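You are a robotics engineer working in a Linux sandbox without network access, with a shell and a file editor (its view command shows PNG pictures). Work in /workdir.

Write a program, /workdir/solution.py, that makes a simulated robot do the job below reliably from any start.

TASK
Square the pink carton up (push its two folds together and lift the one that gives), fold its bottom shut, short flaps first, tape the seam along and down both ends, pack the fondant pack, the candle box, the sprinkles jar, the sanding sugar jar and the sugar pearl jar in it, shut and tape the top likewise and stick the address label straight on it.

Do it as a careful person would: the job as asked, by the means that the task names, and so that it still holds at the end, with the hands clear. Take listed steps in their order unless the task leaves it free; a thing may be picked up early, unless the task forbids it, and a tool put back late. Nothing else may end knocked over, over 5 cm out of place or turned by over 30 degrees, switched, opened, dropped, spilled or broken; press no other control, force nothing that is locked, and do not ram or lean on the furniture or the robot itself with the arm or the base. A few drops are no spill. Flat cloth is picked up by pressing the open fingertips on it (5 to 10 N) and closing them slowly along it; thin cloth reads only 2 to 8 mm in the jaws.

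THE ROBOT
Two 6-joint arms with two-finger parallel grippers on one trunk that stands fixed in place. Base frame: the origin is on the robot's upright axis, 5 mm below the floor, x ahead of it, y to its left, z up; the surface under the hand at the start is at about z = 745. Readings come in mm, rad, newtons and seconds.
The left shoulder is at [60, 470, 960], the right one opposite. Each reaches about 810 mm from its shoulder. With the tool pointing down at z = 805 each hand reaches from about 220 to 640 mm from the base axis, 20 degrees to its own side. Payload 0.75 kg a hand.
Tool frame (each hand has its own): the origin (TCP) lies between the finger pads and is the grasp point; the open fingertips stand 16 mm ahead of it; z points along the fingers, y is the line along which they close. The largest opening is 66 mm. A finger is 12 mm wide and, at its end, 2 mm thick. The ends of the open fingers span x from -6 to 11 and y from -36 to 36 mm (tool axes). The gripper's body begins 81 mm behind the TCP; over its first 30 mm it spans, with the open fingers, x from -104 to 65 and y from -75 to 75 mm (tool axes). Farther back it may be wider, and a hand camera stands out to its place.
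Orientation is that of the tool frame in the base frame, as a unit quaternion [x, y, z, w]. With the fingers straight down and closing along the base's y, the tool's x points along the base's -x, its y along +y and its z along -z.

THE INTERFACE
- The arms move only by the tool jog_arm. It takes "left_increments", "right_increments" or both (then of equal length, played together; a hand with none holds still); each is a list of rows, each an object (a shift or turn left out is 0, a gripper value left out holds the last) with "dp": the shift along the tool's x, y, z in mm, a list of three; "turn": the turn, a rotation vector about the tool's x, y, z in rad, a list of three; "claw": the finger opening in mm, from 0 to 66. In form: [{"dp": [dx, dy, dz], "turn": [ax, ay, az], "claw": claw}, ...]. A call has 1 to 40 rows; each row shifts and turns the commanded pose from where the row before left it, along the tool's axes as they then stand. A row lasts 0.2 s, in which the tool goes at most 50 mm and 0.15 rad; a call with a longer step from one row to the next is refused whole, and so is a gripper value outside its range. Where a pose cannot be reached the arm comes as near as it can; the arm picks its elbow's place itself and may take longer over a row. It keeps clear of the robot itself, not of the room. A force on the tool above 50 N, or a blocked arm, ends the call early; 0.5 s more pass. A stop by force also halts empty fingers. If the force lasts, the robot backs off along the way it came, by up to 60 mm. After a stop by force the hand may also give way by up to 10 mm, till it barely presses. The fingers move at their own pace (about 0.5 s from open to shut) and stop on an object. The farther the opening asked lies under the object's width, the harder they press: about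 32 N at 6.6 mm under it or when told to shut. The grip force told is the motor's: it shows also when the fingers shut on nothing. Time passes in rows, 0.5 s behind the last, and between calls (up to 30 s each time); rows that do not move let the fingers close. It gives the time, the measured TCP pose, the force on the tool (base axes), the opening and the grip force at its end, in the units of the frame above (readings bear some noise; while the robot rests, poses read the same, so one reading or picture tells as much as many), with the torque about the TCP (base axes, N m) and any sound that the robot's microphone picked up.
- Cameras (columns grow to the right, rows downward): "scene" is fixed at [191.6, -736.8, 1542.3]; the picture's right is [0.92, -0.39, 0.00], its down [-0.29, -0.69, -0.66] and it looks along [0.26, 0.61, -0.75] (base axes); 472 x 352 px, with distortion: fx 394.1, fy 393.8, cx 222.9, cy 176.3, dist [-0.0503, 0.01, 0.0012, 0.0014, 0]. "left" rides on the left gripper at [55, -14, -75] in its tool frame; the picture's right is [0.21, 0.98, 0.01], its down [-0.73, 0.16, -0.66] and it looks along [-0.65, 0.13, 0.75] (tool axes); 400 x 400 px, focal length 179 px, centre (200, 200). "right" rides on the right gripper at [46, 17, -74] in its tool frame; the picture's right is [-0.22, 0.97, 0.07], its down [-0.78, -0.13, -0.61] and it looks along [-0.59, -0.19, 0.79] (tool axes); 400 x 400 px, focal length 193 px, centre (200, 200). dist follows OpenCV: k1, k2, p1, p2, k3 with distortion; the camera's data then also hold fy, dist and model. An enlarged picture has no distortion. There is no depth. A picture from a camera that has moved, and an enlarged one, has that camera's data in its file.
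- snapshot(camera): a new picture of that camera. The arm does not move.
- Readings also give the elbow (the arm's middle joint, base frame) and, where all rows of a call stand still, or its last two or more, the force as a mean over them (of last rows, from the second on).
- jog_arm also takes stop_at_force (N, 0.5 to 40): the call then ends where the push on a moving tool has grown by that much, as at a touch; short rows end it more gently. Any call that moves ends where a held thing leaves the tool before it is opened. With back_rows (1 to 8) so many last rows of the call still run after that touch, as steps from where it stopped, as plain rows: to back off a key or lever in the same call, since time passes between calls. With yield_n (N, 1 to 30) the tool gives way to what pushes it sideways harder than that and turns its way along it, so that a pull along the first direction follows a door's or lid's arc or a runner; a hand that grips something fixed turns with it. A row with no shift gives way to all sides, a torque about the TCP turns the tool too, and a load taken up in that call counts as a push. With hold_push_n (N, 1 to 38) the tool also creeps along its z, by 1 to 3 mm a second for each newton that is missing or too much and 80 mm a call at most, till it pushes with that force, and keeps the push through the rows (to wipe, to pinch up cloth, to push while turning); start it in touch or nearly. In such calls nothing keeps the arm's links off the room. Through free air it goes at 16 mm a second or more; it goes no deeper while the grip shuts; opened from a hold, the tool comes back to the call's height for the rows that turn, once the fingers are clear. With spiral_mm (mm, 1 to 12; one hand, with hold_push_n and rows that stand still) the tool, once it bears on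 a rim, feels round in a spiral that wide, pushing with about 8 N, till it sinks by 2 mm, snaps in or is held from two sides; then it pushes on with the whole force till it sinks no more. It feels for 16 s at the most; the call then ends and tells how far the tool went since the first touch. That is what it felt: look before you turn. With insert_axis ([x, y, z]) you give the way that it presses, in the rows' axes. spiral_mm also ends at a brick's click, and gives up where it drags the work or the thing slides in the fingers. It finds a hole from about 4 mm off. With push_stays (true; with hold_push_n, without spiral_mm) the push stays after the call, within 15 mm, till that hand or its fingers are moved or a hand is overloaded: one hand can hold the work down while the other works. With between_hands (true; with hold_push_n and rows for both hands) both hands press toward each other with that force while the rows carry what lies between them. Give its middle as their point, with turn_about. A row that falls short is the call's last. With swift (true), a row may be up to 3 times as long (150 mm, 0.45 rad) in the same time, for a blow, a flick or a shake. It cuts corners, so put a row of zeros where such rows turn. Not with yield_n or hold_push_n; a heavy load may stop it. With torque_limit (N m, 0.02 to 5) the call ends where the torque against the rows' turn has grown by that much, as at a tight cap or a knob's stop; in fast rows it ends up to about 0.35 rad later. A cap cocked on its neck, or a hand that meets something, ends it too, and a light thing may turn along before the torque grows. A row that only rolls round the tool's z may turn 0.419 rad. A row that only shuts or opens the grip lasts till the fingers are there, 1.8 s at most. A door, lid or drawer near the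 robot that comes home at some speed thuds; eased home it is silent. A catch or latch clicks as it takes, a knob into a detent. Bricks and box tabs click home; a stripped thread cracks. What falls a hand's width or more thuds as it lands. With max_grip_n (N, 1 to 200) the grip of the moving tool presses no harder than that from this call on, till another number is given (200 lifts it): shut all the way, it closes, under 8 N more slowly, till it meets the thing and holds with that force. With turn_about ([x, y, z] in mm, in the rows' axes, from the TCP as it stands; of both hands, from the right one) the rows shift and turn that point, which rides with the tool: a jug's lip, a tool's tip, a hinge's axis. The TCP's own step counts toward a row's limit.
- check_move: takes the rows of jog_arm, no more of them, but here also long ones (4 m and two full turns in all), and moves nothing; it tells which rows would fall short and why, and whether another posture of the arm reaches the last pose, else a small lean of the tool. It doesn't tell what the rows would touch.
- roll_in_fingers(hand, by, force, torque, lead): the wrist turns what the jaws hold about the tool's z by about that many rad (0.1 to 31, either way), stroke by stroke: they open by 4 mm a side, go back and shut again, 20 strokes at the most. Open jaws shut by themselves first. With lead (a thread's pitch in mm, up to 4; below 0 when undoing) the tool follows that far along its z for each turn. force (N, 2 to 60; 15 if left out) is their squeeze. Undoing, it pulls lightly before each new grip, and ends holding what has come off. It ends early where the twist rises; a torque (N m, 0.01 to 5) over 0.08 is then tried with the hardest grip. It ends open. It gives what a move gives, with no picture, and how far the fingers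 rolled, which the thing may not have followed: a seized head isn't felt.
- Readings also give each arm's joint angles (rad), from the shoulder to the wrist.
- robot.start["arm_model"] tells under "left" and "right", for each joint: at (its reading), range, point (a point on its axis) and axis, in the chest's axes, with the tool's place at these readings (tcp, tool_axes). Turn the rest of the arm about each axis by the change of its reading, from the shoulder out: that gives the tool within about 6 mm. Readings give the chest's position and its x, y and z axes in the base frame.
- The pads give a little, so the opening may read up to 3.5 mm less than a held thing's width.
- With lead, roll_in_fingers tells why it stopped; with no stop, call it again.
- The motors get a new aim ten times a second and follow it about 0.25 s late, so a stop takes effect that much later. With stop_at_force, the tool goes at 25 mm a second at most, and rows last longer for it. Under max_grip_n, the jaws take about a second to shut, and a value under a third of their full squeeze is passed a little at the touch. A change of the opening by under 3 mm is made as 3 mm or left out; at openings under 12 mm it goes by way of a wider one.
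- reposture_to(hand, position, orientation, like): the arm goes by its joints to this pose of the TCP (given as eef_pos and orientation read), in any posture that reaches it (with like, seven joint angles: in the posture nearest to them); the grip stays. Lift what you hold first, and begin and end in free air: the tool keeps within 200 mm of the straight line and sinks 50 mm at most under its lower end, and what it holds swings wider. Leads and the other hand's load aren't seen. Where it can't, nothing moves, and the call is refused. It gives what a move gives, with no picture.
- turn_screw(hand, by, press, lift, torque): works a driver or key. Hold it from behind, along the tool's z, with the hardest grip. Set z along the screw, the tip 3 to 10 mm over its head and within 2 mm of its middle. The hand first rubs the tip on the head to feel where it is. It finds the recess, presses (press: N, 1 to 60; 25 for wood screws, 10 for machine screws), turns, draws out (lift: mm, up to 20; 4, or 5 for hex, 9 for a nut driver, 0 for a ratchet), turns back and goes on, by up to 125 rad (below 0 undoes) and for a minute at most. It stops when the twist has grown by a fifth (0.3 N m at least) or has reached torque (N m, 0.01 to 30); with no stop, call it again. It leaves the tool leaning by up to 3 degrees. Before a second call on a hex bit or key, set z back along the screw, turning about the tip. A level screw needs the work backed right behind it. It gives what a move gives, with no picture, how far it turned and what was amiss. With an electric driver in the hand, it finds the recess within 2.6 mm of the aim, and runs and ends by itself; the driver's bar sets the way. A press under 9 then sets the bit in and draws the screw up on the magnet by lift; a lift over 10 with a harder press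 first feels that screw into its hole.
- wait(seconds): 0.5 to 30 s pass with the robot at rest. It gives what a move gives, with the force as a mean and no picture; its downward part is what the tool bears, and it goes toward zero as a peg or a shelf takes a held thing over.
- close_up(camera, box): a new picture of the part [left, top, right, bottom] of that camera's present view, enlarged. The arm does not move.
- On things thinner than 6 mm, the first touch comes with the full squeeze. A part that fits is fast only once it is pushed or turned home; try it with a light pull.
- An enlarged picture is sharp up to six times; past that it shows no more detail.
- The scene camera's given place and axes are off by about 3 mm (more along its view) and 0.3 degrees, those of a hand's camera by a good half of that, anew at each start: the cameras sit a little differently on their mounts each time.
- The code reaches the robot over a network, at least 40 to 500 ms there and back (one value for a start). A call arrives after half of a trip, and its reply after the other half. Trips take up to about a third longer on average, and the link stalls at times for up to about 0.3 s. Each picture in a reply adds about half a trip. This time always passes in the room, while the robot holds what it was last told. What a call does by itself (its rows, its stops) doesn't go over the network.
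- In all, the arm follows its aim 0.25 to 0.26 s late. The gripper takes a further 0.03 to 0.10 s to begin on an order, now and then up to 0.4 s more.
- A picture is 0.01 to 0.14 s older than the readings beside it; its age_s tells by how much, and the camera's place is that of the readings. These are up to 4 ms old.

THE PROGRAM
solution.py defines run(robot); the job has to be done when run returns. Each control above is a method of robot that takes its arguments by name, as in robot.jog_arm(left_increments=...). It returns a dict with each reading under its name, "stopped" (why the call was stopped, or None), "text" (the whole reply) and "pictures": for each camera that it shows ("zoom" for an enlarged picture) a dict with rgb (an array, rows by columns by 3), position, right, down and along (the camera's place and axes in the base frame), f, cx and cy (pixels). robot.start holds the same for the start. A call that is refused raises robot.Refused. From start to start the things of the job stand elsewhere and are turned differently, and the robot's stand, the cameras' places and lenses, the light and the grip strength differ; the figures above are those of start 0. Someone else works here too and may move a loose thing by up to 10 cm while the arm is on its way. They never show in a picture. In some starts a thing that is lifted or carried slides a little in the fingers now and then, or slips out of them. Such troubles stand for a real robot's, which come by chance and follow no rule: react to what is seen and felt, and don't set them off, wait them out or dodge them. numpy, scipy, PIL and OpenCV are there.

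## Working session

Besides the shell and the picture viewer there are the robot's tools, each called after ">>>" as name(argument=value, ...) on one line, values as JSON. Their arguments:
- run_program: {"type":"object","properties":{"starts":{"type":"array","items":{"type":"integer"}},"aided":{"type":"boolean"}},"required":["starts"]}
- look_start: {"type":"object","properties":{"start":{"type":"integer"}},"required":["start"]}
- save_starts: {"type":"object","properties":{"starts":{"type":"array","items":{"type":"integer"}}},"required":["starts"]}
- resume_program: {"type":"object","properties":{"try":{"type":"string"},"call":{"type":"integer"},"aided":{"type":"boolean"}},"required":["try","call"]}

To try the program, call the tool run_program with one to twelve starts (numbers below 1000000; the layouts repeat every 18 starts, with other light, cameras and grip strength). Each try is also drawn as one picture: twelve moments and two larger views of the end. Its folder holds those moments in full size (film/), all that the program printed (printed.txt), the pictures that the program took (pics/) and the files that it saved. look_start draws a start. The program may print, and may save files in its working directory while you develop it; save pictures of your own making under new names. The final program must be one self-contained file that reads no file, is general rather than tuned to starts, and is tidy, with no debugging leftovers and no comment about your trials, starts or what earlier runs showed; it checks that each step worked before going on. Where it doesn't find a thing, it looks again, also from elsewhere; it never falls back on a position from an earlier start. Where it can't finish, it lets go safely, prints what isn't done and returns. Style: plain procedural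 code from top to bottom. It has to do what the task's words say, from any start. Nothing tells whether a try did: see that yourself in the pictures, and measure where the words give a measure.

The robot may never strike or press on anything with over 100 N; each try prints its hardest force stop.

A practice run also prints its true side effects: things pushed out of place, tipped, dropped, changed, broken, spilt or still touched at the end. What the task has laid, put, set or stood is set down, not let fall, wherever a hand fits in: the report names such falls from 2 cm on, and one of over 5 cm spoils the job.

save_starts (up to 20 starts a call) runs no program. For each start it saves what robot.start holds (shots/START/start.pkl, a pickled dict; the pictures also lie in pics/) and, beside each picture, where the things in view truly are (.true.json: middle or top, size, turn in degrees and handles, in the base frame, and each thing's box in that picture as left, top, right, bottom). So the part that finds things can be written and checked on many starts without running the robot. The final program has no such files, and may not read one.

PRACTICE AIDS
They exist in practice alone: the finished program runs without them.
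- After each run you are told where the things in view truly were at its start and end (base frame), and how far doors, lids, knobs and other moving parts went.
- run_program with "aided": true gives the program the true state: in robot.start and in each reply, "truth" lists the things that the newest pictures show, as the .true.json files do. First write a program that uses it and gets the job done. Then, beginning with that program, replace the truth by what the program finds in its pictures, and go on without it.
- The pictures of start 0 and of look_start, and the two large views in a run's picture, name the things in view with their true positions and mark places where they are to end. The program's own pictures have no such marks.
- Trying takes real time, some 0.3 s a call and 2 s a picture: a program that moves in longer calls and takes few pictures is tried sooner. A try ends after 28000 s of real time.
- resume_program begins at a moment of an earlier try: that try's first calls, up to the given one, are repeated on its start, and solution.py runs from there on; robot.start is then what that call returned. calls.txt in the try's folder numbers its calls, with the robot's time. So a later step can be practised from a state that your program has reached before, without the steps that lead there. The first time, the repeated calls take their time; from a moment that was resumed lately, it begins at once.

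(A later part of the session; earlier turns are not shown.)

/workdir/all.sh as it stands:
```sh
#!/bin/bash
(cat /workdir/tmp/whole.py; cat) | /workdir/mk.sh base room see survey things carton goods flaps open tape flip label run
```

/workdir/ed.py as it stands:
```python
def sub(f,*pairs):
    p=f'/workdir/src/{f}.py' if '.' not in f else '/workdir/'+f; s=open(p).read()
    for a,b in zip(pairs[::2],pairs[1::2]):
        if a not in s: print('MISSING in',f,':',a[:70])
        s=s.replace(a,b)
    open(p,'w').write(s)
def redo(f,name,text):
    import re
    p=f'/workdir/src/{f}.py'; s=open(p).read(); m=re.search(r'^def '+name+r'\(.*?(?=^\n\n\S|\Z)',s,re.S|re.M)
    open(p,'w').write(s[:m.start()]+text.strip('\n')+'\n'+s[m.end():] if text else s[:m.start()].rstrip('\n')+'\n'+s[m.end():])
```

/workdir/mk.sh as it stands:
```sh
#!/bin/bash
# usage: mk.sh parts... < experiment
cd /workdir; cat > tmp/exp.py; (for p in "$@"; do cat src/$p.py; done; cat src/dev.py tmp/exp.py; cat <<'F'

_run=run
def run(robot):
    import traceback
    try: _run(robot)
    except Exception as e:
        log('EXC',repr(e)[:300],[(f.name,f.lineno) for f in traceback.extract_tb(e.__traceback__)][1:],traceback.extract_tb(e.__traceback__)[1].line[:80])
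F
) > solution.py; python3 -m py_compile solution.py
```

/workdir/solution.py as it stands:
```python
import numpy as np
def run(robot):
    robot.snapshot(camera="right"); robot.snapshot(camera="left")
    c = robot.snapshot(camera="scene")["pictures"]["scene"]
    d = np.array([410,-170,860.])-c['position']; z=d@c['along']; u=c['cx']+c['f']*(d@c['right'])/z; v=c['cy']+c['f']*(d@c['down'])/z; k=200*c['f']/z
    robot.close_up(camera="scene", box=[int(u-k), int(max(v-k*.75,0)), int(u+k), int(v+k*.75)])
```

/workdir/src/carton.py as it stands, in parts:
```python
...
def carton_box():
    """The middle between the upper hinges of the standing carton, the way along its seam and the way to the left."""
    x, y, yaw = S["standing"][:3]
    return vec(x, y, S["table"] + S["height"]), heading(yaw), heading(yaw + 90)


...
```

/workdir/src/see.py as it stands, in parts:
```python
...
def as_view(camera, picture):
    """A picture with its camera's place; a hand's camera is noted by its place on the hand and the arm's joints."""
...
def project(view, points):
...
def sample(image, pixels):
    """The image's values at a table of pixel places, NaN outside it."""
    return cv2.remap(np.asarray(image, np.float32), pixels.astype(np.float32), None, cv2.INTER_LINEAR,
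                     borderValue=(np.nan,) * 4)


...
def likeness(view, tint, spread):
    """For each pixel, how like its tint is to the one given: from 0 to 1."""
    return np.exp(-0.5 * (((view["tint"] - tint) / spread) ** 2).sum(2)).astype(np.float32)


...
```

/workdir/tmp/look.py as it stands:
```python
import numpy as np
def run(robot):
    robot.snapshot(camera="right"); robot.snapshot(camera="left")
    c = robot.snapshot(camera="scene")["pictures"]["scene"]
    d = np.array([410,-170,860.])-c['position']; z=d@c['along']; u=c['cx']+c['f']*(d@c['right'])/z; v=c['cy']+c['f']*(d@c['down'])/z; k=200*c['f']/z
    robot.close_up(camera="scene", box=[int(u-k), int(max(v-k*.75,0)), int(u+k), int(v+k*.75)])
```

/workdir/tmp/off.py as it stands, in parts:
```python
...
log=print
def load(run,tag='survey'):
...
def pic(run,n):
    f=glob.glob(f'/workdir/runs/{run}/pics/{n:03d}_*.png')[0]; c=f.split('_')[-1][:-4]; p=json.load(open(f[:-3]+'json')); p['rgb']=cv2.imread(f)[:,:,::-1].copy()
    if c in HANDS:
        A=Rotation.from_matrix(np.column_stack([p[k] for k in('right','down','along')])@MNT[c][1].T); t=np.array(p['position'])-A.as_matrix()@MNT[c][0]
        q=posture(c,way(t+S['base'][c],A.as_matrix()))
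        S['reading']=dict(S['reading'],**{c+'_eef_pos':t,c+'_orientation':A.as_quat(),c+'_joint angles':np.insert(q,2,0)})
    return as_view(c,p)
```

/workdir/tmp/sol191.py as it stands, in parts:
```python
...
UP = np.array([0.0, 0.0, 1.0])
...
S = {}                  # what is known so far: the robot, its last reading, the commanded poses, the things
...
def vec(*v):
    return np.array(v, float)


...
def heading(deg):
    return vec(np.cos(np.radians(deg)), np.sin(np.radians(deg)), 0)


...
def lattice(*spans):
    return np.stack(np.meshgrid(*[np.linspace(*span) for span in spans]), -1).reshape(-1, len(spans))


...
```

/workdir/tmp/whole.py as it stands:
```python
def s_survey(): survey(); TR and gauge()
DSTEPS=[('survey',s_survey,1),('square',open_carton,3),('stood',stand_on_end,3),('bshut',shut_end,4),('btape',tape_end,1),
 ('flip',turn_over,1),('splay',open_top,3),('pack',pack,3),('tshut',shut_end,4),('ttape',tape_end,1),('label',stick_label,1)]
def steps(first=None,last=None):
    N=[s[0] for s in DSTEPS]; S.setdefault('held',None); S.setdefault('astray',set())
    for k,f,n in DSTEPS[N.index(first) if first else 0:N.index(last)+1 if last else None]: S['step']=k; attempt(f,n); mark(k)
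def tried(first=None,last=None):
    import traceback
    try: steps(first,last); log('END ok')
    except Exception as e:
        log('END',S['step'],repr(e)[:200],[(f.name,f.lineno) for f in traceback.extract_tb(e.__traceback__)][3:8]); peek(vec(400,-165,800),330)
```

>>> resume_program(try="191_start225", call=241)

```text
start 225: the program ran to its end; ended at 496 s after 4 calls; force stops 0; side effects: none; picture: runs/198_start225/film.png
truly, at the start (base frame, mm): pink carton middle [425.0, -63.0, 740.0], turned -88.0 degrees; fondant pack middle [375.0, 172.0, 755.0], turned -84.0 degrees; pink carton inside top [380.0, -64.0, 817.0], turned -88.0 degrees; candle box middle [498.0, 151.0, 751.0], turned 51.0 degrees; sprinkles jar middle [570.0, 39.0, 773.0], turned 97.0 degrees; sanding sugar jar middle [391.0, 341.0, 773.0], turned 51.0 degrees; sugar pearl jar middle [522.0, 279.0, 773.0], turned 36.0 degrees; address label middle [623.0, 199.0, 814.0], turned -99.0 degrees; pink carton left bottom flap middle [339.0, -31.0, 747.0], turned to 0.0 degrees (shut 90.0, open 0.0); pink carton front bottom flap middle [336.0, -66.0, 740.0], turned to 0.0 degrees (shut 90.0, open 0.0); pink carton back bottom flap middle [341.0, -216.0, 750.0], turned to 0.0 degrees (shut 90.0, open 0.0); pink carton left wall middle [423.0, -28.0, 747.0], turned to 2.0 degrees (shut 90.0, open 0.0); pink carton back wall middle [430.0, -213.0, 750.0], turned to 178.0 degrees (shut 90.0, open 0.0); pink carton left top flap middle [508.0, -25.0, 747.0], turned to 0.0 degrees (shut 90.0, open 0.0); pink carton front top flap middle [513.0, -60.0, 740.0], turned to 0.0 degrees (shut 90.0, open 0.0); label feeder middle [648.0, 195.0, 776.0], turned -99.0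 degrees
truly, at the end (base frame, mm): pink carton middle [409.0, -245.0, 865.0], turned -17.0 degrees; fondant pack middle [374.0, 244.0, 755.0], turned -60.0 degrees; pink carton inside top [431.0, -171.0, 910.0], turned -17.0 degrees; candle box middle [498.0, 151.0, 751.0], turned 51.0 degrees; sprinkles jar middle [574.0, 37.0, 773.0], turned 103.0 degrees; sanding sugar jar middle [391.0, 341.0, 773.0], turned 51.0 degrees; sugar pearl jar middle [522.0, 279.0, 773.0], turned 36.0 degrees; address label middle [623.0, 199.0, 814.0], turned -99.0 degrees; pink carton left bottom flap middle [362.0, -151.0, 912.0], turned to 90.0 degrees (shut 90.0, open 0.0); pink carton left wall middle [326.0, -139.0, 865.0], turned to 89.0 degrees (shut 90.0, open 0.0); pink carton front bottom flap middle [420.0, -208.0, 916.0], turned to 90.2 degrees (shut 90.0, open 0.0); pink carton back bottom flap middle [445.0, -135.0, 916.0], turned to 90.3 degrees (shut 90.0, open 0.0); pink carton left top flap middle [326.0, -139.0, 780.0], turned to -0.1 degrees (shut 90.0, open 0.0); pink carton back wall middle [456.0, -98.0, 865.0], turned to 91.0 degrees (shut 90.0, open 0.0); pink carton back top flap middle [456.0, -99.0, 776.0], turned to 0.9 degrees (shut 90.0, open 0.0); pink carton right wall middle [540.0, -204.0, 865.0], turned to 89.0 degrees (shut 90.0, open 0.0)
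truly, parts that move: pink carton left bottom flap turns from 90 (shut) to 0 (open) degrees: 0 at the start, 0 to 90 on the way, 90 at the end; pink carton front bottom flap turns from 90 (shut) to 0 (open) degrees: 0 at the start, 0 to 90.3 on the way, 90.2 at the end; pink carton back bottom flap turns from 90 (shut) to 0 (open) degrees: 0 at the start, 0 to 90.3 on the way, 90.3 at the end; pink carton left wall turns from 90 (shut) to 0 (open) degrees: 2 at the start, 2 to 89 on the way, 89 at the end; pink carton back wall turns from 90 (shut) to 0 (open) degrees: 178 at the start, 91 to 178 on the way, 91 at the end; pink carton left top flap turns from 90 (shut) to 0 (open) degrees: 0 at the start, -0.1 to 0 on the way, -0.1 at the end; pink carton front top flap turns from 90 (shut) to 0 (open) degrees: 0 at the start, 0 to 0 on the way, 0 at the end; pink carton back top flap turns from 90 (shut) to 0 (open) degrees: 0.2 at the start, 0.2 to 0.9 on the way, 0.9 at the end
```

>>> resume_program(try="191_start225", call=328)

```text
start 225: the program ran to its end; ended at 669 s after 4 calls; force stops 0; side effects: none; picture: runs/199_start225/film.png
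truly, at the start (base frame, mm): pink carton middle [425.0, -63.0, 740.0], turned -88.0 degrees; fondant pack middle [375.0, 172.0, 755.0], turned -84.0 degrees; pink carton inside top [380.0, -64.0, 817.0], turned -88.0 degrees; candle box middle [498.0, 151.0, 751.0], turned 51.0 degrees; sprinkles jar middle [570.0, 39.0, 773.0], turned 97.0 degrees; sanding sugar jar middle [391.0, 341.0, 773.0], turned 51.0 degrees; sugar pearl jar middle [522.0, 279.0, 773.0], turned 36.0 degrees; address label middle [623.0, 199.0, 814.0], turned -99.0 degrees; pink carton left bottom flap middle [339.0, -31.0, 747.0], turned to 0.0 degrees (shut 90.0, open 0.0); pink carton front bottom flap middle [336.0, -66.0, 740.0], turned to 0.0 degrees (shut 90.0, open 0.0); pink carton back bottom flap middle [341.0, -216.0, 750.0], turned to 0.0 degrees (shut 90.0, open 0.0); pink carton left wall middle [423.0, -28.0, 747.0], turned to 2.0 degrees (shut 90.0, open 0.0); pink carton back wall middle [430.0, -213.0, 750.0], turned to 178.0 degrees (shut 90.0, open 0.0); pink carton left top flap middle [508.0, -25.0, 747.0], turned to 0.0 degrees (shut 90.0, open 0.0); pink carton front top flap middle [513.0, -60.0, 740.0], turned to 0.0 degrees (shut 90.0, open 0.0); label feeder middle [648.0, 195.0, 776.0], turned -99.0 degrees
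truly, at the end (base frame, mm): pink carton middle [410.0, -244.0, 865.0], turned -17.0 degrees; fondant pack middle [374.0, 244.0, 755.0], turned -60.0 degrees; pink carton inside top [432.0, -170.0, 910.0], turned -17.0 degrees; candle box middle [498.0, 151.0, 751.0], turned 51.0 degrees; sprinkles jar middle [574.0, 37.0, 773.0], turned 103.0 degrees; sanding sugar jar middle [391.0, 341.0, 773.0], turned 51.0 degrees; sugar pearl jar middle [522.0, 279.0, 773.0], turned 36.0 degrees; address label middle [623.0, 199.0, 814.0], turned -99.0 degrees; pink carton left bottom flap middle [362.0, -150.0, 912.0], turned to 90.0 degrees (shut 90.0, open 0.0); pink carton left wall middle [326.0, -138.0, 865.0], turned to 89.1 degrees (shut 90.0, open 0.0); pink carton front bottom flap middle [421.0, -207.0, 916.0], turned to 90.2 degrees (shut 90.0, open 0.0); pink carton back bottom flap middle [445.0, -134.0, 916.0], turned to 90.3 degrees (shut 90.0, open 0.0); pink carton left top flap middle [326.0, -138.0, 780.0], turned to -0.1 degrees (shut 90.0, open 0.0); pink carton back wall middle [456.0, -97.0, 865.0], turned to 90.9 degrees (shut 90.0, open 0.0); pink carton back top flap middle [456.0, -98.0, 776.0], turned to 1.6 degrees (shut 90.0, open 0.0); pink carton right wall middle [540.0, -203.0, 865.0], turned to 89.1 degrees (shut 90.0, open 0.0)
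truly, parts that move: pink carton left bottom flap turns from 90 (shut) to 0 (open) degrees: 0 at the start, 0 to 90 on the way, 90 at the end; pink carton front bottom flap turns from 90 (shut) to 0 (open) degrees: 0 at the start, 0 to 90.3 on the way, 90.2 at the end; pink carton back bottom flap turns from 90 (shut) to 0 (open) degrees: 0 at the start, 0 to 90.3 on the way, 90.3 at the end; pink carton left wall turns from 90 (shut) to 0 (open) degrees: 2 at the start, 2 to 89.1 on the way, 89.1 at the end; pink carton back wall turns from 90 (shut) to 0 (open) degrees: 178 at the start, 90.9 to 178 on the way, 90.9 at the end; pink carton left top flap turns from 90 (shut) to 0 (open) degrees: 0 at the start, -0.1 to 0 on the way, -0.1 at the end; pink carton front top flap turns from 90 (shut) to 0 (open) degrees: 0 at the start, 0 to 0 on the way, 0 at the end; pink carton right bottom flap turns from 90 (shut) to 0 (open) degrees: 90.1 at the start, 90 to 90.1 on the way, 90 at the end
```

>>> resume_program(try="191_start225", call=417)

```text
start 225: the program ran to its end; ended at 845 s after 4 calls; force stops 0; side effects: none; picture: runs/200_start225/film.png
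truly, at the start (base frame, mm): pink carton middle [425.0, -63.0, 740.0], turned -88.0 degrees; fondant pack middle [375.0, 172.0, 755.0], turned -84.0 degrees; pink carton inside top [380.0, -64.0, 817.0], turned -88.0 degrees; candle box middle [498.0, 151.0, 751.0], turned 51.0 degrees; sprinkles jar middle [570.0, 39.0, 773.0], turned 97.0 degrees; sanding sugar jar middle [391.0, 341.0, 773.0], turned 51.0 degrees; sugar pearl jar middle [522.0, 279.0, 773.0], turned 36.0 degrees; address label middle [623.0, 199.0, 814.0], turned -99.0 degrees; pink carton left bottom flap middle [339.0, -31.0, 747.0], turned to 0.0 degrees (shut 90.0, open 0.0); pink carton front bottom flap middle [336.0, -66.0, 740.0], turned to 0.0 degrees (shut 90.0, open 0.0); pink carton back bottom flap middle [341.0, -216.0, 750.0], turned to 0.0 degrees (shut 90.0, open 0.0); pink carton left wall middle [423.0, -28.0, 747.0], turned to 2.0 degrees (shut 90.0, open 0.0); pink carton back wall middle [430.0, -213.0, 750.0], turned to 178.0 degrees (shut 90.0, open 0.0); pink carton left top flap middle [508.0, -25.0, 747.0], turned to 0.0 degrees (shut 90.0, open 0.0); pink carton front top flap middle [513.0, -60.0, 740.0], turned to 0.0 degrees (shut 90.0, open 0.0); label feeder middle [648.0, 195.0, 776.0], turned -99.0 degrees
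truly, at the end (base frame, mm): pink carton middle [409.0, -245.0, 865.0], turned -17.0 degrees; fondant pack middle [374.0, 244.0, 755.0], turned -60.0 degrees; pink carton inside top [431.0, -171.0, 910.0], turned -17.0 degrees; candle box middle [498.0, 151.0, 751.0], turned 51.0 degrees; sprinkles jar middle [574.0, 37.0, 773.0], turned 103.0 degrees; sanding sugar jar middle [391.0, 341.0, 773.0], turned 51.0 degrees; sugar pearl jar middle [522.0, 279.0, 773.0], turned 36.0 degrees; address label middle [623.0, 199.0, 814.0], turned -99.0 degrees; pink carton left bottom flap middle [362.0, -151.0, 912.0], turned to 90.0 degrees (shut 90.0, open 0.0); pink carton left wall middle [326.0, -139.0, 865.0], turned to 89.1 degrees (shut 90.0, open 0.0); pink carton front bottom flap middle [420.0, -208.0, 916.0], turned to 90.2 degrees (shut 90.0, open 0.0); pink carton back bottom flap middle [445.0, -135.0, 916.0], turned to 90.3 degrees (shut 90.0, open 0.0); pink carton left top flap middle [325.0, -139.0, 780.0], turned to -0.1 degrees (shut 90.0, open 0.0); pink carton back wall middle [456.0, -98.0, 865.0], turned to 90.9 degrees (shut 90.0, open 0.0); pink carton back top flap middle [456.0, -99.0, 776.0], turned to 0.7 degrees (shut 90.0, open 0.0); pink carton right wall middle [540.0, -204.0, 865.0], turned to 89.1 degrees (shut 90.0, open 0.0)
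truly, parts that move: pink carton left bottom flap turns from 90 (shut) to 0 (open) degrees: 0 at the start, 0 to 90 on the way, 90 at the end; pink carton front bottom flap turns from 90 (shut) to 0 (open) degrees: 0 at the start, 0 to 90.3 on the way, 90.2 at the end; pink carton back bottom flap turns from 90 (shut) to 0 (open) degrees: 0 at the start, 0 to 90.3 on the way, 90.3 at the end; pink carton left wall turns from 90 (shut) to 0 (open) degrees: 2 at the start, 2 to 89.1 on the way, 89.1 at the end; pink carton back wall turns from 90 (shut) to 0 (open) degrees: 178 at the start, 90.9 to 178 on the way, 90.9 at the end; pink carton left top flap turns from 90 (shut) to 0 (open) degrees: 0 at the start, -0.1 to 0 on the way, -0.1 at the end; pink carton front top flap turns from 90 (shut) to 0 (open) degrees: 0 at the start, 0 to 0 on the way, 0 at the end; pink carton right bottom flap turns from 90 (shut) to 0 (open) degrees: 90 at the start, 90 to 90.1 on the way, 90 at the end
```

```bash
cd /workdir && cp tmp/sol191.py solution.py; python3 - <<'E'
import cv2,glob,numpy as np
cols=[]
for r in (197,198,199,200):
    fs=sorted(glob.glob(f'/workdir/runs/{r}_start225/pics/*.png'))
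    a=cv2.imread([f for f in fs if 'right' in f][-1]); z=cv2.imread([f for f in fs if 'zoom' in f][-1])
    cols.append(np.vstack([a,cv2.resize(z,(400,300))]))
cv2.imwrite('/workdir/tmp/a.png',np.hstack(cols))
E
```

```text
(no output)
```

View /workdir/tmp/a.png

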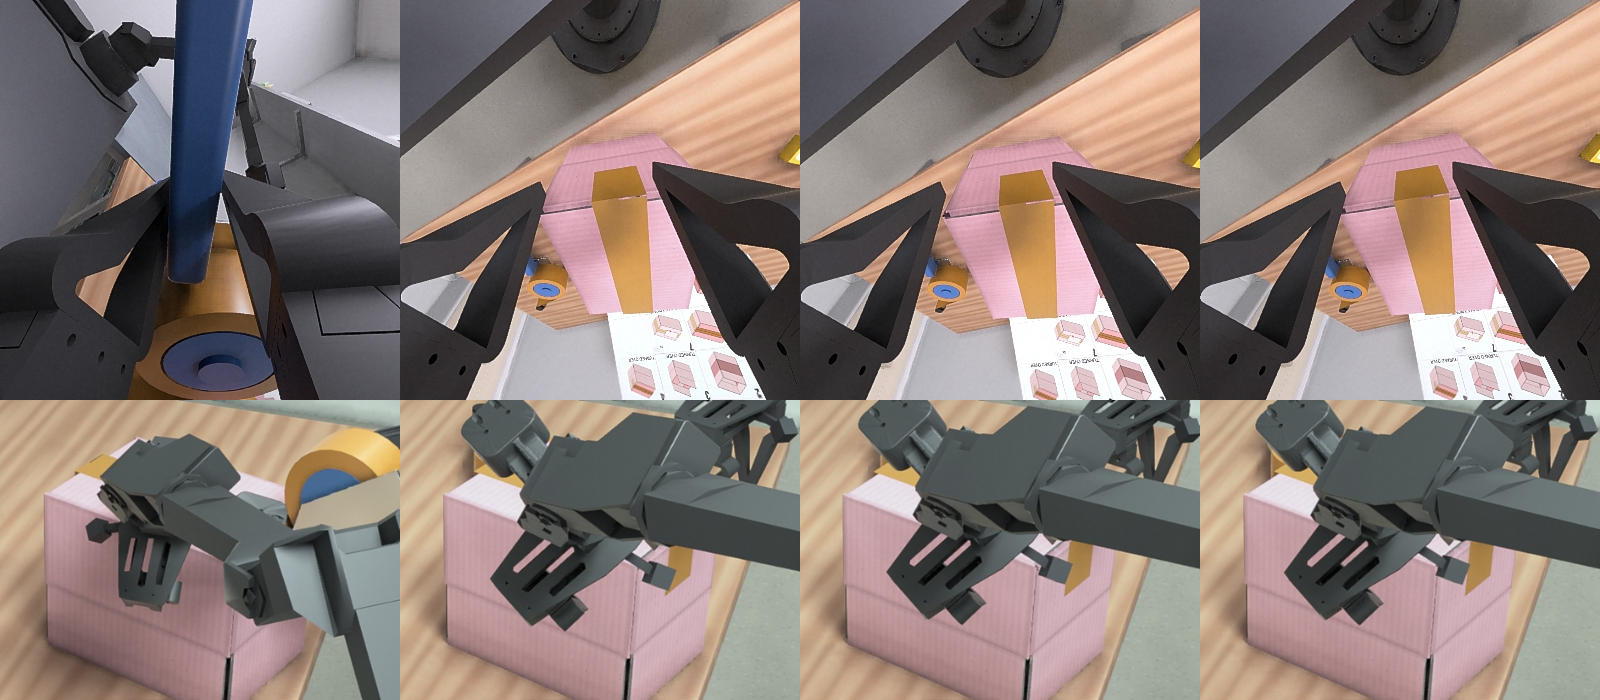

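```bash
cd /workdir && cp tmp/look.py solution.py
```

```text
(no output)
```

>>> resume_program(try="191_start225", call=239)

```text
start 225: the program ran to its end; ended at 489 s after 4 calls; force stops 0; side effects: none; picture: runs/201_start225/film.png
truly, at the start (base frame, mm): pink carton middle [425.0, -63.0, 740.0], turned -88.0 degrees; fondant pack middle [375.0, 172.0, 755.0], turned -84.0 degrees; pink carton inside top [380.0, -64.0, 817.0], turned -88.0 degrees; candle box middle [498.0, 151.0, 751.0], turned 51.0 degrees; sprinkles jar middle [570.0, 39.0, 773.0], turned 97.0 degrees; sanding sugar jar middle [391.0, 341.0, 773.0], turned 51.0 degrees; sugar pearl jar middle [522.0, 279.0, 773.0], turned 36.0 degrees; address label middle [623.0, 199.0, 814.0], turned -99.0 degrees; pink carton left bottom flap middle [339.0, -31.0, 747.0], turned to 0.0 degrees (shut 90.0, open 0.0); pink carton front bottom flap middle [336.0, -66.0, 740.0], turned to 0.0 degrees (shut 90.0, open 0.0); pink carton back bottom flap middle [341.0, -216.0, 750.0], turned to 0.0 degrees (shut 90.0, open 0.0); pink carton left wall middle [423.0, -28.0, 747.0], turned to 2.0 degrees (shut 90.0, open 0.0); pink carton back wall middle [430.0, -213.0, 750.0], turned to 178.0 degrees (shut 90.0, open 0.0); pink carton left top flap middle [508.0, -25.0, 747.0], turned to 0.0 degrees (shut 90.0, open 0.0); pink carton front top flap middle [513.0, -60.0, 740.0], turned to 0.0 degrees (shut 90.0, open 0.0); label feeder middle [648.0, 195.0, 776.0], turned -99.0 degrees
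truly, at the end (base frame, mm): pink carton middle [409.0, -245.0, 865.0], turned -17.0 degrees; fondant pack middle [374.0, 244.0, 755.0], turned -60.0 degrees; pink carton inside top [431.0, -171.0, 910.0], turned -17.0 degrees; candle box middle [498.0, 151.0, 751.0], turned 51.0 degrees; sprinkles jar middle [574.0, 37.0, 773.0], turned 103.0 degrees; sanding sugar jar middle [391.0, 341.0, 773.0], turned 51.0 degrees; sugar pearl jar middle [522.0, 279.0, 773.0], turned 36.0 degrees; address label middle [623.0, 199.0, 814.0], turned -99.0 degrees; pink carton right bottom flap middle [503.0, -192.0, 912.0], turned to 90.1 degrees (shut 90.0, open 0.0); pink carton right wall middle [540.0, -204.0, 865.0], turned to 89.0 degrees (shut 90.0, open 0.0); pink carton front bottom flap middle [420.0, -208.0, 916.0], turned to 90.2 degrees (shut 90.0, open 0.0); pink carton back bottom flap middle [445.0, -135.0, 916.0], turned to 90.3 degrees (shut 90.0, open 0.0); pink carton right top flap middle [540.0, -204.0, 780.0], turned to 0.0 degrees (shut 90.0, open 0.0); pink carton back wall middle [456.0, -98.0, 865.0], turned to 91.0 degrees (shut 90.0, open 0.0); pink carton left bottom flap middle [362.0, -151.0, 912.0], turned to 90.0 degrees (shut 90.0, open 0.0); pink carton back top flap middle [456.0, -99.0, 776.0], turned to 0.9 degrees (shut 90.0, open 0.0)
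truly, parts that move: pink carton left bottom flap turns from 90 (shut) to 0 (open) degrees: 0 at the start, 0 to 90 on the way, 90 at the end; pink carton front bottom flap turns from 90 (shut) to 0 (open) degrees: 0 at the start, 0 to 90.3 on the way, 90.2 at the end; pink carton back bottom flap turns from 90 (shut) to 0 (open) degrees: 0 at the start, 0 to 90.3 on the way, 90.3 at the end; pink carton left wall turns from 90 (shut) to 0 (open) degrees: 2 at the start, 2 to 89 on the way, 89 at the end; pink carton back wall turns from 90 (shut) to 0 (open) degrees: 178 at the start, 91 to 178 on the way, 91 at the end; pink carton left top flap turns from 90 (shut) to 0 (open) degrees: 0 at the start, -0.1 to 0 on the way, -0.1 at the end; pink carton front top flap turns from 90 (shut) to 0 (open) degrees: 0 at the start, 0 to 0 on the way, 0 at the end; pink carton back top flap turns from 90 (shut) to 0 (open) degrees: 0.2 at the start, 0.2 to 0.9 on the way, 0.9 at the end
```

```bash
cd /workdir && cp tmp/sol191.py solution.py; grep -E "wall|^tape" runs/194_start225/log.txt; grep -n "def likeness" -A6 src/see.py; grep -n "def as_view" -A22 src/see.py; cat > tmp/t3.py <<'E'
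exec(open('/workdir/tmp/off.py').read())
np.set_printoptions(precision=2)
load('194_start225','btape'); print(S['pink'],S['gauge'])
ims=[]
for r,end in ((201,1),(198,-1),(199,-1),(200,-1)):
    run=f'{r}_start225'; n=int(sorted(glob.glob(f'/workdir/runs/{run}/pics/*right.png'))[-1].split('/')[-1][:3])
    v=pic(run,n); C=vec(432.5,-171.5,917)+S['gauge']; a=heading(-17); m=heading(73)
    bare = likeness(v, S["pink"]["right"] + (0.1, 0), (0.2, 0.1)); im=v['rgb'].copy()
    for strip in (lattice((20, 105, 18), (-10, 10, 3), (1, 0, 1)), lattice((113, 0, 1), (-10, 10, 3), (-28, -4, 13))):
        px=project(v, C + strip[None] @ np.array([end * a, m, UP])); b=sample(bare,px)
        print(r,np.mean(b<.2).round(2),b.max(),np.median(sample(v['tint'],px)[0],0))
        for u in px[0]: cv2.circle(im,tuple(int(x) for x in u),0,(0,255,0))
    ims.append(im[:,:,::-1])
cv2.imwrite('/workdir/tmp/a.png',np.hstack(ims[:2]))
E
python3 tmp/t3.py
```

```text
[246] wall 1 .################.........
[248] wall -1 ################..........
tape [0.81, 1.0, 1.0, 1.0]
[655] wall 1 .#########################
[657] wall -1 ##########################
tape [0.85, 0.97, 1.0, 1.0]
70:def likeness(view, tint, spread):
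71-    """For each pixel, how like its tint is to the one given: from 0 to 1."""
72-    return np.exp(-0.5 * (((view["tint"] - tint) / spread) ** 2).sum(2)).astype(np.float32)
73-
74-
75-def swollen(mask, pixels):
76-    return cv2.dilate(mask.astype(np.uint8), np.ones((2 * pixels + 1,) * 2, np.uint8)) > 0
12:def as_view(camera, picture):
13-    """A picture with its camera's place; a hand's camera is noted by its place on the hand and the arm's joints."""
14-    view = dict(camera=camera, rgb=picture["rgb"], f=picture["f"], fy=picture.get("fy", picture["f"]),
15-                cx=picture["cx"] - 0.5, cy=picture["cy"] - 0.5, dist=picture.get("dist"))
16-    p, R = np.array(picture["position"], float), np.column_stack([picture[key] for key in ("right", "down", "along")])
17-    if camera in HANDS:
18-        tcp, axes = read_pose(camera)
19-        p, R, view["q"] = axes.T @ (p + S["base"][camera] - tcp), axes.T @ R, joints(camera) - S["offset"][camera]
20-    return placed(with_tints(dict(view, mount=(p, R))))
21-
22-
23-def placed(view):
24-    """The view with its camera put where the calibration says that it is."""
25-    camera = view["camera"]
26-    p, R = view["mount"][0] + S["mount"][camera][:3], rotmat(S["mount"][camera][3:]) @ view["mount"][1]
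27-    if camera in HANDS:
28-        tcp, axes = arm_points(camera, view["q"] + S["offset"][camera])[2:]
29-        p, R = tcp + axes @ p, axes @ R
30-    return dict(view, eye=p, axes=R)
31-
32-
33-def snap(camera):
34-    return as_view(camera, S["robot"].snapshot(camera=camera)["pictures"][camera])
{'scene': array([0.18, 0.06], dtype=float32), 'left': array([0.3 , 0.08], dtype=float32), 'right': array([0.25, 0.09], dtype=float32)} [-2.    2.24 -0.7 ]
201 0.76 0.22087553 [ 0.13 -0.13]
201 1.0 0.012066155 [ 0.37 -0.71]
198 1.0 2.8026161e-08 [ 0.31 -0.55]
198 1.0 0.0026717912 [ 0.35 -0.79]
199 1.0 5.0745196e-08 [ 0.31 -0.57]
199 1.0 0.011814847 [ 0.35 -0.83]
200 1.0 1.4866807e-08 [ 0.31 -0.56]
200 1.0 0.00016651508 [ 0.35 -0.81]
```

View /workdir/tmp/a.png

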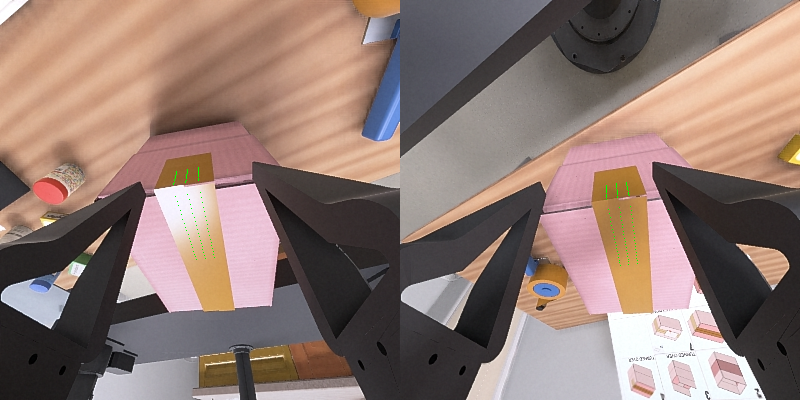

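```bash
cd /workdir && grep -n "def with_tints" -A10 src/see.py; grep -n "def pink" -A6 src/see.py; cat > tmp/t4.py <<'E'
exec(open('/workdir/tmp/off.py').read())
np.set_printoptions(precision=2)
out=[]
for d in sorted(glob.glob('/workdir/runs/*/state_btape.pkl')):
    run=d.split('/')[-2]
    if int(run.split('_')[0])<146: continue
    L=open(f'/workdir/runs/{run}/log.txt').read().split('\n'); want={}
    for l in L:
        m=re.match(r'\[(\d+)\] carton \[(.*?)\]',l)
        if m: st=np.array(m[2].split(),float)
        if l.startswith('MARK btape'): want['mid']=int(l.split()[3])
        m=re.match(r'\[(\d+)\] wall (-?1) (\S+)',l)
        if m: want[int(m[1])]=int(m[2]),st,m[3]
    try: load(run,'btape')
    except Exception as e: continue
    h0=carton_box()[0][2]
    with open(f'/workdir/runs/{run}/rec.pkl','rb') as f:
        try:
            while True:
                n,name,k,dd,_=pickle.load(f)
                if 'left_eef_pos' in dd: S['reading']=dd
                if n in want:
                    end,st,w=want[n]; p=dict(dd['pics']['right'],rgb=cv2.imread(f'/workdir/runs/{run}/p{n:04d}.png')[:,:,::-1].copy()); v=as_view('right',p)
                    C=vec(*st[:2],h0-75*(n>want['mid'])); A=np.array([end*heading(st[2]),heading(st[2]+90),UP])
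                    g=lambda strip:(sample(np.dstack([v['tint'],v['light']]),project(v,C+strip[None]@A))[0])
                    out.append(dict(run=run,n=n,end=end,w=w,pink=S['pink']['right'],top=g(lattice((20,105,18),(-10,10,3),(1,0,1))),wall=g(lattice((113,0,1),(-10,10,3),(-28,-4,13))),
                      btop=g(lattice((20,105,18),(-50,50,2),(1,0,1))),bwall=g(lattice((113,0,1),(-50,50,2),(-28,-4,13)))))
        except EOFError: pass
pickle.dump(out,open('/workdir/tmp/tapes.pkl','wb')); print(len(out))
im=np.full((500,1200,3),255,np.uint8)
for j,(t,b) in enumerate((('top','btop'),('wall','bwall'))):
    P=lambda x:(int(600*j+250+400*x[0]),int(120-400*x[1]))
    for i in np.arange(-.6,.81,.1): cv2.line(im,P((i,-1)),P((i,.3)),(225,225,225) if abs(i)>.01 else (0,0,0)); cv2.line(im,P((-.6,-i)),P((.8,-i)),(225,225,225) if abs(i)>.01 else (0,0,0))
    for o in out:
        for k,c in ((t,(0,140,255)),(b,(255,0,200))):
            for x in o[k]:
                if np.isfinite(x).all() and x[2]>75: cv2.circle(im,P(x[:2]-o['pink']),0,c)
cv2.imwrite('/workdir/tmp/a.png',im)
E
python3 tmp/t4.py
```

```text
5:def with_tints(view):
6-    """Add each pixel's brightness and its tint: red and blue against green, which shade hardly changes."""
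7-    smooth = cv2.GaussianBlur(view["rgb"].astype(np.float32), (0, 0), 0.7)
8-    level = np.log(smooth + 4)
9-    return dict(view, smooth=smooth, tint=level[..., ::2] - level[..., 1:2], light=smooth.max(2))
10-
11-
12-def as_view(camera, picture):
13-    """A picture with its camera's place; a hand's camera is noted by its place on the hand and the arm's joints."""
14-    view = dict(camera=camera, rgb=picture["rgb"], f=picture["f"], fy=picture.get("fy", picture["f"]),
15-                cx=picture["cx"] - 0.5, cy=picture["cy"] - 0.5, dist=picture.get("dist"))
84:def pink(view, shade=0.0):
85-    """How pink each pixel is; card that stands in its own shade looks redder by `shade`."""
86-    return np.where(blackish(view), np.nan, likeness(view, S["pink"][view["camera"]] + (shade, 0), (0.12 + shade, 0.08)))
87-
88-
89-# ---------------------------------------------------------------- fitting shapes to pictures
90-
154
```

View /workdir/tmp/a.png

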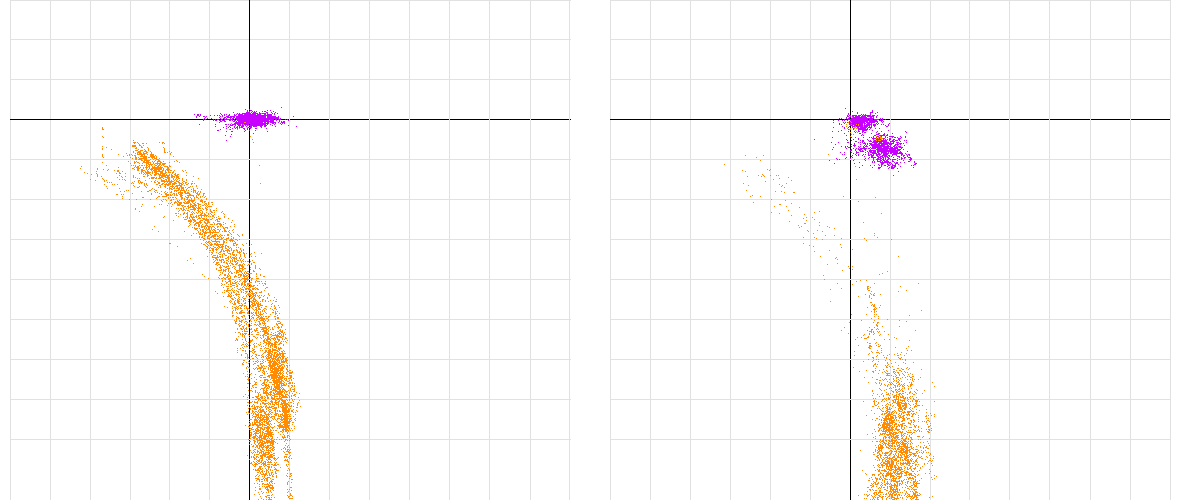

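```bash
cd /workdir && cat > tmp/e.py <<'E'
from ed import *
sub('tape','S["pink"]["right"] + (0.1, 0), (0.2, 0.1))','S["pink"]["right"] + (0.04, -0.02), (0.11, 0.09))')
E
PYTHONPATH=. python3 tmp/e.py; python3 - <<'E'
import pickle,numpy as np
out=pickle.load(open('/workdir/tmp/tapes.pkl','rb'))
for c,s in (((.1,0),(.2,.1)),((.04,-.02),(.11,.09))):
    for k in ('top','wall','btop','bwall'):
        r=[]
        for o in out:
            x=o[k]; x=x[x[:,2]>75] if k[0]=='b' else x
            if len(x): r.append((round(float(np.mean(np.exp(-.5*(((x[:,:2]-o['pink']-c)/s)**2).sum(1))<.2)),2),o['run'][:12]))
        print(k,sorted(r,reverse=k[0]=='b')[:4])
print(np.min([o['pink'] for o in out],0),np.max([o['pink'] for o in out],0))
print(sorted((o['w'][1:]+'.').index('.')*4 for o in out)[:12])
E
cat src/label.py; grep -n "inside - around\|inside >" src/*.py | cut -c1-170
```

```text
top [(0.0, '171_start150'), (0.41, '148_start73'), (0.74, '171_start150'), (0.81, '194_start225')]
wall [(0.0, '148_start73'), (0.0, '148_start73'), (0.0, '148_start73'), (0.0, '171_start150')]
btop [(0.0, '194_start225'), (0.0, '194_start225'), (0.0, '194_start225'), (0.0, '194_start225')]
bwall [(0.0, '194_start225'), (0.0, '194_start225'), (0.0, '194_start225'), (0.0, '194_start225')]
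top [(0.0, '171_start150'), (0.41, '148_start73'), (0.74, '171_start150'), (1.0, '146_start45')]
wall [(0.0, '148_start73'), (0.0, '148_start73'), (0.0, '148_start73'), (0.0, '171_start150')]
btop [(0.0, '194_start225'), (0.0, '194_start225'), (0.0, '194_start225'), (0.0, '194_start225')]
bwall [(0.0, '194_start225'), (0.0, '194_start225'), (0.0, '194_start225'), (0.0, '194_start225')]
[ 0.21331203 -0.01420202] [0.47484118 0.16862038]
[0, 0, 0, 0, 4, 4, 36, 36, 36, 56, 56, 56]


# ---------------------------------------------------------------- the label

def feeder_is_bare():
    view, feeder = snap("left"), S["things"]["label"]
    top = feeder["centre"] + lattice((-20, 35, 8), (-30, 30, 8), (37, 0, 1)) @ feeder["axes"].T
    log('feeder', np.nansum(sample(coloured(view, "white"), project(view, top[None]))))
    return np.nansum(sample(coloured(view, "white"), project(view, top[None]))) < 0.4 * len(top)


def take_label():
    """Pinch the label's free end and draw it off the feeder. Gives how far it is turned in the fingers."""
    def ways_at(skew, pitch):
        x, y, yaw = S["seen"]["label"][:3]
        e, R = heading(yaw), aim(slant(heading(yaw - skew), pitch), x=heading(yaw - skew + 90))
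        p = vec(x, y, S["table"] + 74.5) - 42 * e - TIP * R[:, 2]
        return [way(p - back * e + up * UP, R, claw) for back, up, claw in
                ((40, 70, 60), (40, 0, 30), (0, 0, 30), (0, 0, 0), (0, 0, 0), (30, 5, 0), (100, 35, 0), (100, 140, 0))]

    def merit(angles):
        ways = ways_at(*angles)
        room = min(gaps(hand_points(w["p"], w["R"], 30), carton_blocks(S["box"], {}) + [PLATFORM]).min() for w in ways)
        return 1000 * reaches("left", *ways) + 5 * min(room, 12) - abs(angles[0]) - 2 * angles[1]

    for _ in range(5):
        before, (skew, pitch) = S["seen"]["label"], max(lattice((0, 40, 5), (20, 30, 3)), key=merit)
        log('label', skew, pitch)
        travel(left=onto("left", *ways_at(skew, pitch)))
        if look_for("label", "left") and np.abs(S["seen"]["label"] - before).max() < 12:
            ways = ways_at(skew, pitch)
            travel(left=ways[1])
            move(left=ways[2:], speed=45, max_grip_n=200)
            if feeder_is_bare():
                return skew
    raise Failed("the label could not be taken")


def stick_label():
    C, a, m = S["box"] = see_carton()
    skew = take_label()
    R = spin(UP, -skew) @ aim(slant(a, 25), x=m)
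    for aside in (0, 10, 18, 25):
        middle = C + aside * m + 3 * UP
        lay = [way(middle + s * a + h * UP - TIP * R[:, 2], R) for s, h in ((-22, 85), (-22, 63), (-26, 48), (-37, 23), (-42, 6))]
        if reaches("left", *lay, most=597):
            break
    log('label', skew, aside)

    def dab(s, R, claw, press):
        point = way(middle + s * a - TIP * R[:, 2], R, claw, -press * UP)
        return [raised(point, 16), raised(point, 0), point, point, raised(point, 0), raised(point, 16)]

    travel(left=[onto("left", *lay), lay[1]])
    move(left=lay[2:], speed=40); peek(C, 150)
    tack = dab(35, aim(0.3 * m - UP, x=m), 0, 8)
    travel(right=[onto("right", raised(tack[0], 50), *tack), tack[0]])
    move(right=tack[1:4], speed=40)
    move(left=[way(claw=10), way(), raised(lay[-1], 7 * UP - 34 * a)], speed=40); peek(C, 150)
    move(right=tack[4:] + [raised(tack[-1], 20)], left=[way(), way(), raised(lay[-1], 90 * UP - 34 * a + 150 * m)])
    dabs = [point for s in (45, 22, 0, -22, -45) for point in dab(s, aim(-UP, x=-a), 44, 10)]
    travel(right=onto("right", raised(dabs[0], 10), *dabs))
    move(right=dabs + [raised(dabs[-1], 80)], speed=50)
    stand_back(); peek(C, 150)
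    check_label()
    stand_back()


def check_label():
    C, a, m = see_carton()
    view = enlarged(snap("right"), C, 140)
    top = C + lattice((-108, 108, 217), (-74, 74, 149), (1, 0, 1)).reshape(149, 217, 3) @ np.array([a, m, UP])
    white = ~swollen(~(sample(closed(likeness(view, S["pink"]["right"] - PINK, (0.15, 0.22)) > 0.5), project(view, top)) > 0.5), 1)
    patches = cv2.findContours(closed(white), cv2.RETR_EXTERNAL, cv2.CHAIN_APPROX_SIMPLE)[0]
    _, size, turn = cv2.minAreaRect(max(patches, key=cv2.contourArea)) if patches else (0, (0, 0), 0)
    log('label at', np.round(size), wrap(turn, 90))
    if min(size) < 60 or abs(wrap(turn, 90)) > 6:
        raise Failed("the label does not sit straight on the carton")
src/carton.py:59:        fits.append((numbers, inside > 0.45 and around < 0.1, inside - around))
src/goods.py:220:             if inside > 28 and stretch("right", place + thing["size"][2] / 2 * UP, aim(-UP, x=heading(0))) < 584]
src/things.py:153:                 "lying jar": inside - around > 0.4}.get(shape, inside > 0.35)
src/things.py:157:            found.append((inside - around, numbers))
src/things.py:241:        missing = "carton" if inside - around < 0.4 else next((name for name in KINDS if not seek(name, views)), None)
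```

```bash
cd /workdir && cat runs/{17[1-9],18[0-8],194}_*/log.txt | grep -E "^calibration" | awk '{print $2-$3}' | sort -n | head -4 | tr '\n' ' '; grep -E "\] carton \[" runs/{17[1-9],18[3-8],194}_*/log.txt | awk '{printf "%.2f %s\n", $(NF-2)-$NF, $1}' | sort -n | head -14 | tr '\n' ' '; grep -hiE "label" runs/{183,194}_*/log.txt | grep -v "seen\|MARK" | cut -c1-110 | head -20
```

```text
0.91 0.91 0.91 0.93 0.00 runs/171_start149/log.txt:[280] 0.11 runs/186_start192/log.txt:[261] 0.21 runs/183_start174/log.txt:[143] 0.21 runs/183_start174/log.txt:[510] 0.23 runs/188_start174/log.txt:[222] 0.26 runs/187_start174/log.txt:[343] 0.27 runs/183_start174/log.txt:[162] 0.27 runs/183_start174/log.txt:[428] 0.28 runs/183_start174/log.txt:[243] 0.28 runs/183_start174/log.txt:[468] 0.29 runs/183_start174/log.txt:[203] 0.29 runs/183_start174/log.txt:[295] 0.29 runs/183_start174/log.txt:[373] 0.29 runs/183_start174/log.txt:[392] label 30.0 20.0
label 30.0 0
label at [113.  74.] 1.3322198390960693
label 0.0 20.0
label 0.0 0
label at [ 74. 112.] 0.0
label 0.0 30.0
label 0.0 18
label at [114.  75.] 0.6437457203865051
label 0.0 20.0
label 0.0 10
label at [113.  75.] 0.9877604246139526
label 20.0 20.0
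label 20.0 0
label at [113.  75.] 0.8184555172920227
label 0.0 20.0
label 0.0 25
label at [ 73. 112.] 0.0
label 0.0 20.0
label 0.0 25
```

```bash
cd /workdir && sed -n 40,72p src/carton.py; grep -E "\] carton \[" runs/188_start174/log.txt | cut -c1-130 | head -5; grep -E "\] carton \[" runs/{17[1-9],18[3-8],194}_*/log.txt | awk '$(NF-2)<0.55 || $NF>0.08 {split($1,a,"/"); c[a[2]]++} END{for(k in c) printf "%s:%d ",k,c[k]}'
```

```text
    def overlap(numbers):
        faces = shape(*numbers)
        return sum(gain[covered(view, faces) > 0].sum() for view, gain in zip(views, gains))

    def scene(numbers):
        faces = shape(*numbers)
        return [(view, faces) for view in views]

    nudges = np.pad(lattice((-1, 1, 3), (-1, 1, 3), (-0.6, 0.6, 3)), ((0, 0), (0, len(first) - 3)))
    fits = []
    for numbers, steps in product((first,) + others, ((20, 12, 8, 5), (80, 50, 35, 20, 20, 12, 12, 8, 5))):
        for step in steps:
            numbers = max(numbers + step * nudges, key=overlap)
        for fold in np.eye(len(first))[4:]:
            merits = {by: overlap(numbers + by * fold) - abs(by) / 8000 - (abs(numbers @ fold + by) > 95) for by in range(-130, 91, 10)}
            numbers = numbers + fold * max(merits, key=merits.get)
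        numbers = fit(scene, numbers, spread, maps, (8, 6, 4, 3, 2))[0]
        inside, around = agreement(views, maps, shape(*numbers))
        carton_log(shape, numbers, views, inside, around, '')
        fits.append((numbers, inside > 0.45 and around < 0.1, inside - around))
        if fits[0][1] and np.linalg.norm((numbers - first)[:2]) < 30:
            break
    return max(fits, key=lambda one: one[1:])[:2]


def stand_back(hands=HANDS):
    """Take the hands up and aside, to where their cameras see the work place."""
    places = {"left": vec(330, 290 if S["carton blocks"] else 130, 290), "right": vec(260, -380, 300)}
    travel(**{hand: onto(hand, looking(places[hand] + S["table"] * UP, S["work"] + vec(0, -30, 60), 0)) for hand in hands})


def lies_reversed(views, x, y, yaw, table, odds):
    """Whether the slits between the flat carton's flaps show `odds` times darker with the carton taken end for end."""
[57] carton [ 484. -197.   12.] err [-0.7 -0.2 -0.2] 2 in 0.90 out 0.00 
[70] carton [ 437. -269.  -78.] err [-45.6 -68.4  89.8] 2 in 0.62 out 0.15 
[70] carton [ 481. -201. -168.] err [-1.8  0.  -0.3] 2 in 0.90 out 0.00 
[76] carton [ 482. -201.   12.] err [-0.8  0.2  0.2] 2 in 0.90 out 0.00 
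[87] carton [ 497. -325.    6.] err [-0.7  0.3  0. ] 2 in 0.92 out 0.00 
186_start192:6 171_start149:2 183_start171:2 185_start174:1 183_start172:1 184_start192:1 184_start174:1 194_start219:2 183_start174:61 183_start175:3 183_start167:1 188_start174:5 194_start211:1 187_start192:1 187_start174:23 187_start156:1 
```

```bash
cd /workdir && python3 strip.py tmp/sol202.py; echo "def run(robot): dev_begin(robot); tried()" | ./all.sh; grep -n "TR\[" solution.py | cut -c1-110
```

```text
unused globals set()
S keys used once ['gun home']
2303 lines; longest 139 ; over 140: 0
2366:            for t in r['truth']: t['n']=s.n; TR[t['name'].replace('pink carton ','')]=t
2434:    if th is None: th=TR['left wall']['now']
2452:    g=TR['blue tape gun']; p,R=pose('right'); H=vec(*g['handles'][0]); G0=R@spin(vec(0,1,0),-10)@np.diag(
2466:    t=TR[TN[k]]; c=vec(*(t['handles'][0] if k=='gun' else t['centre']))+S['gauge']
2522:            t=TR[TN[name]]; C,a,m=carton_box(); log('   fell to',np.array([a,m,UP])@(vec(*t['centre'])+S[
2535:            t=TR[TN[name]]; log('   fell to',t['centre'],t['tilt'])
```

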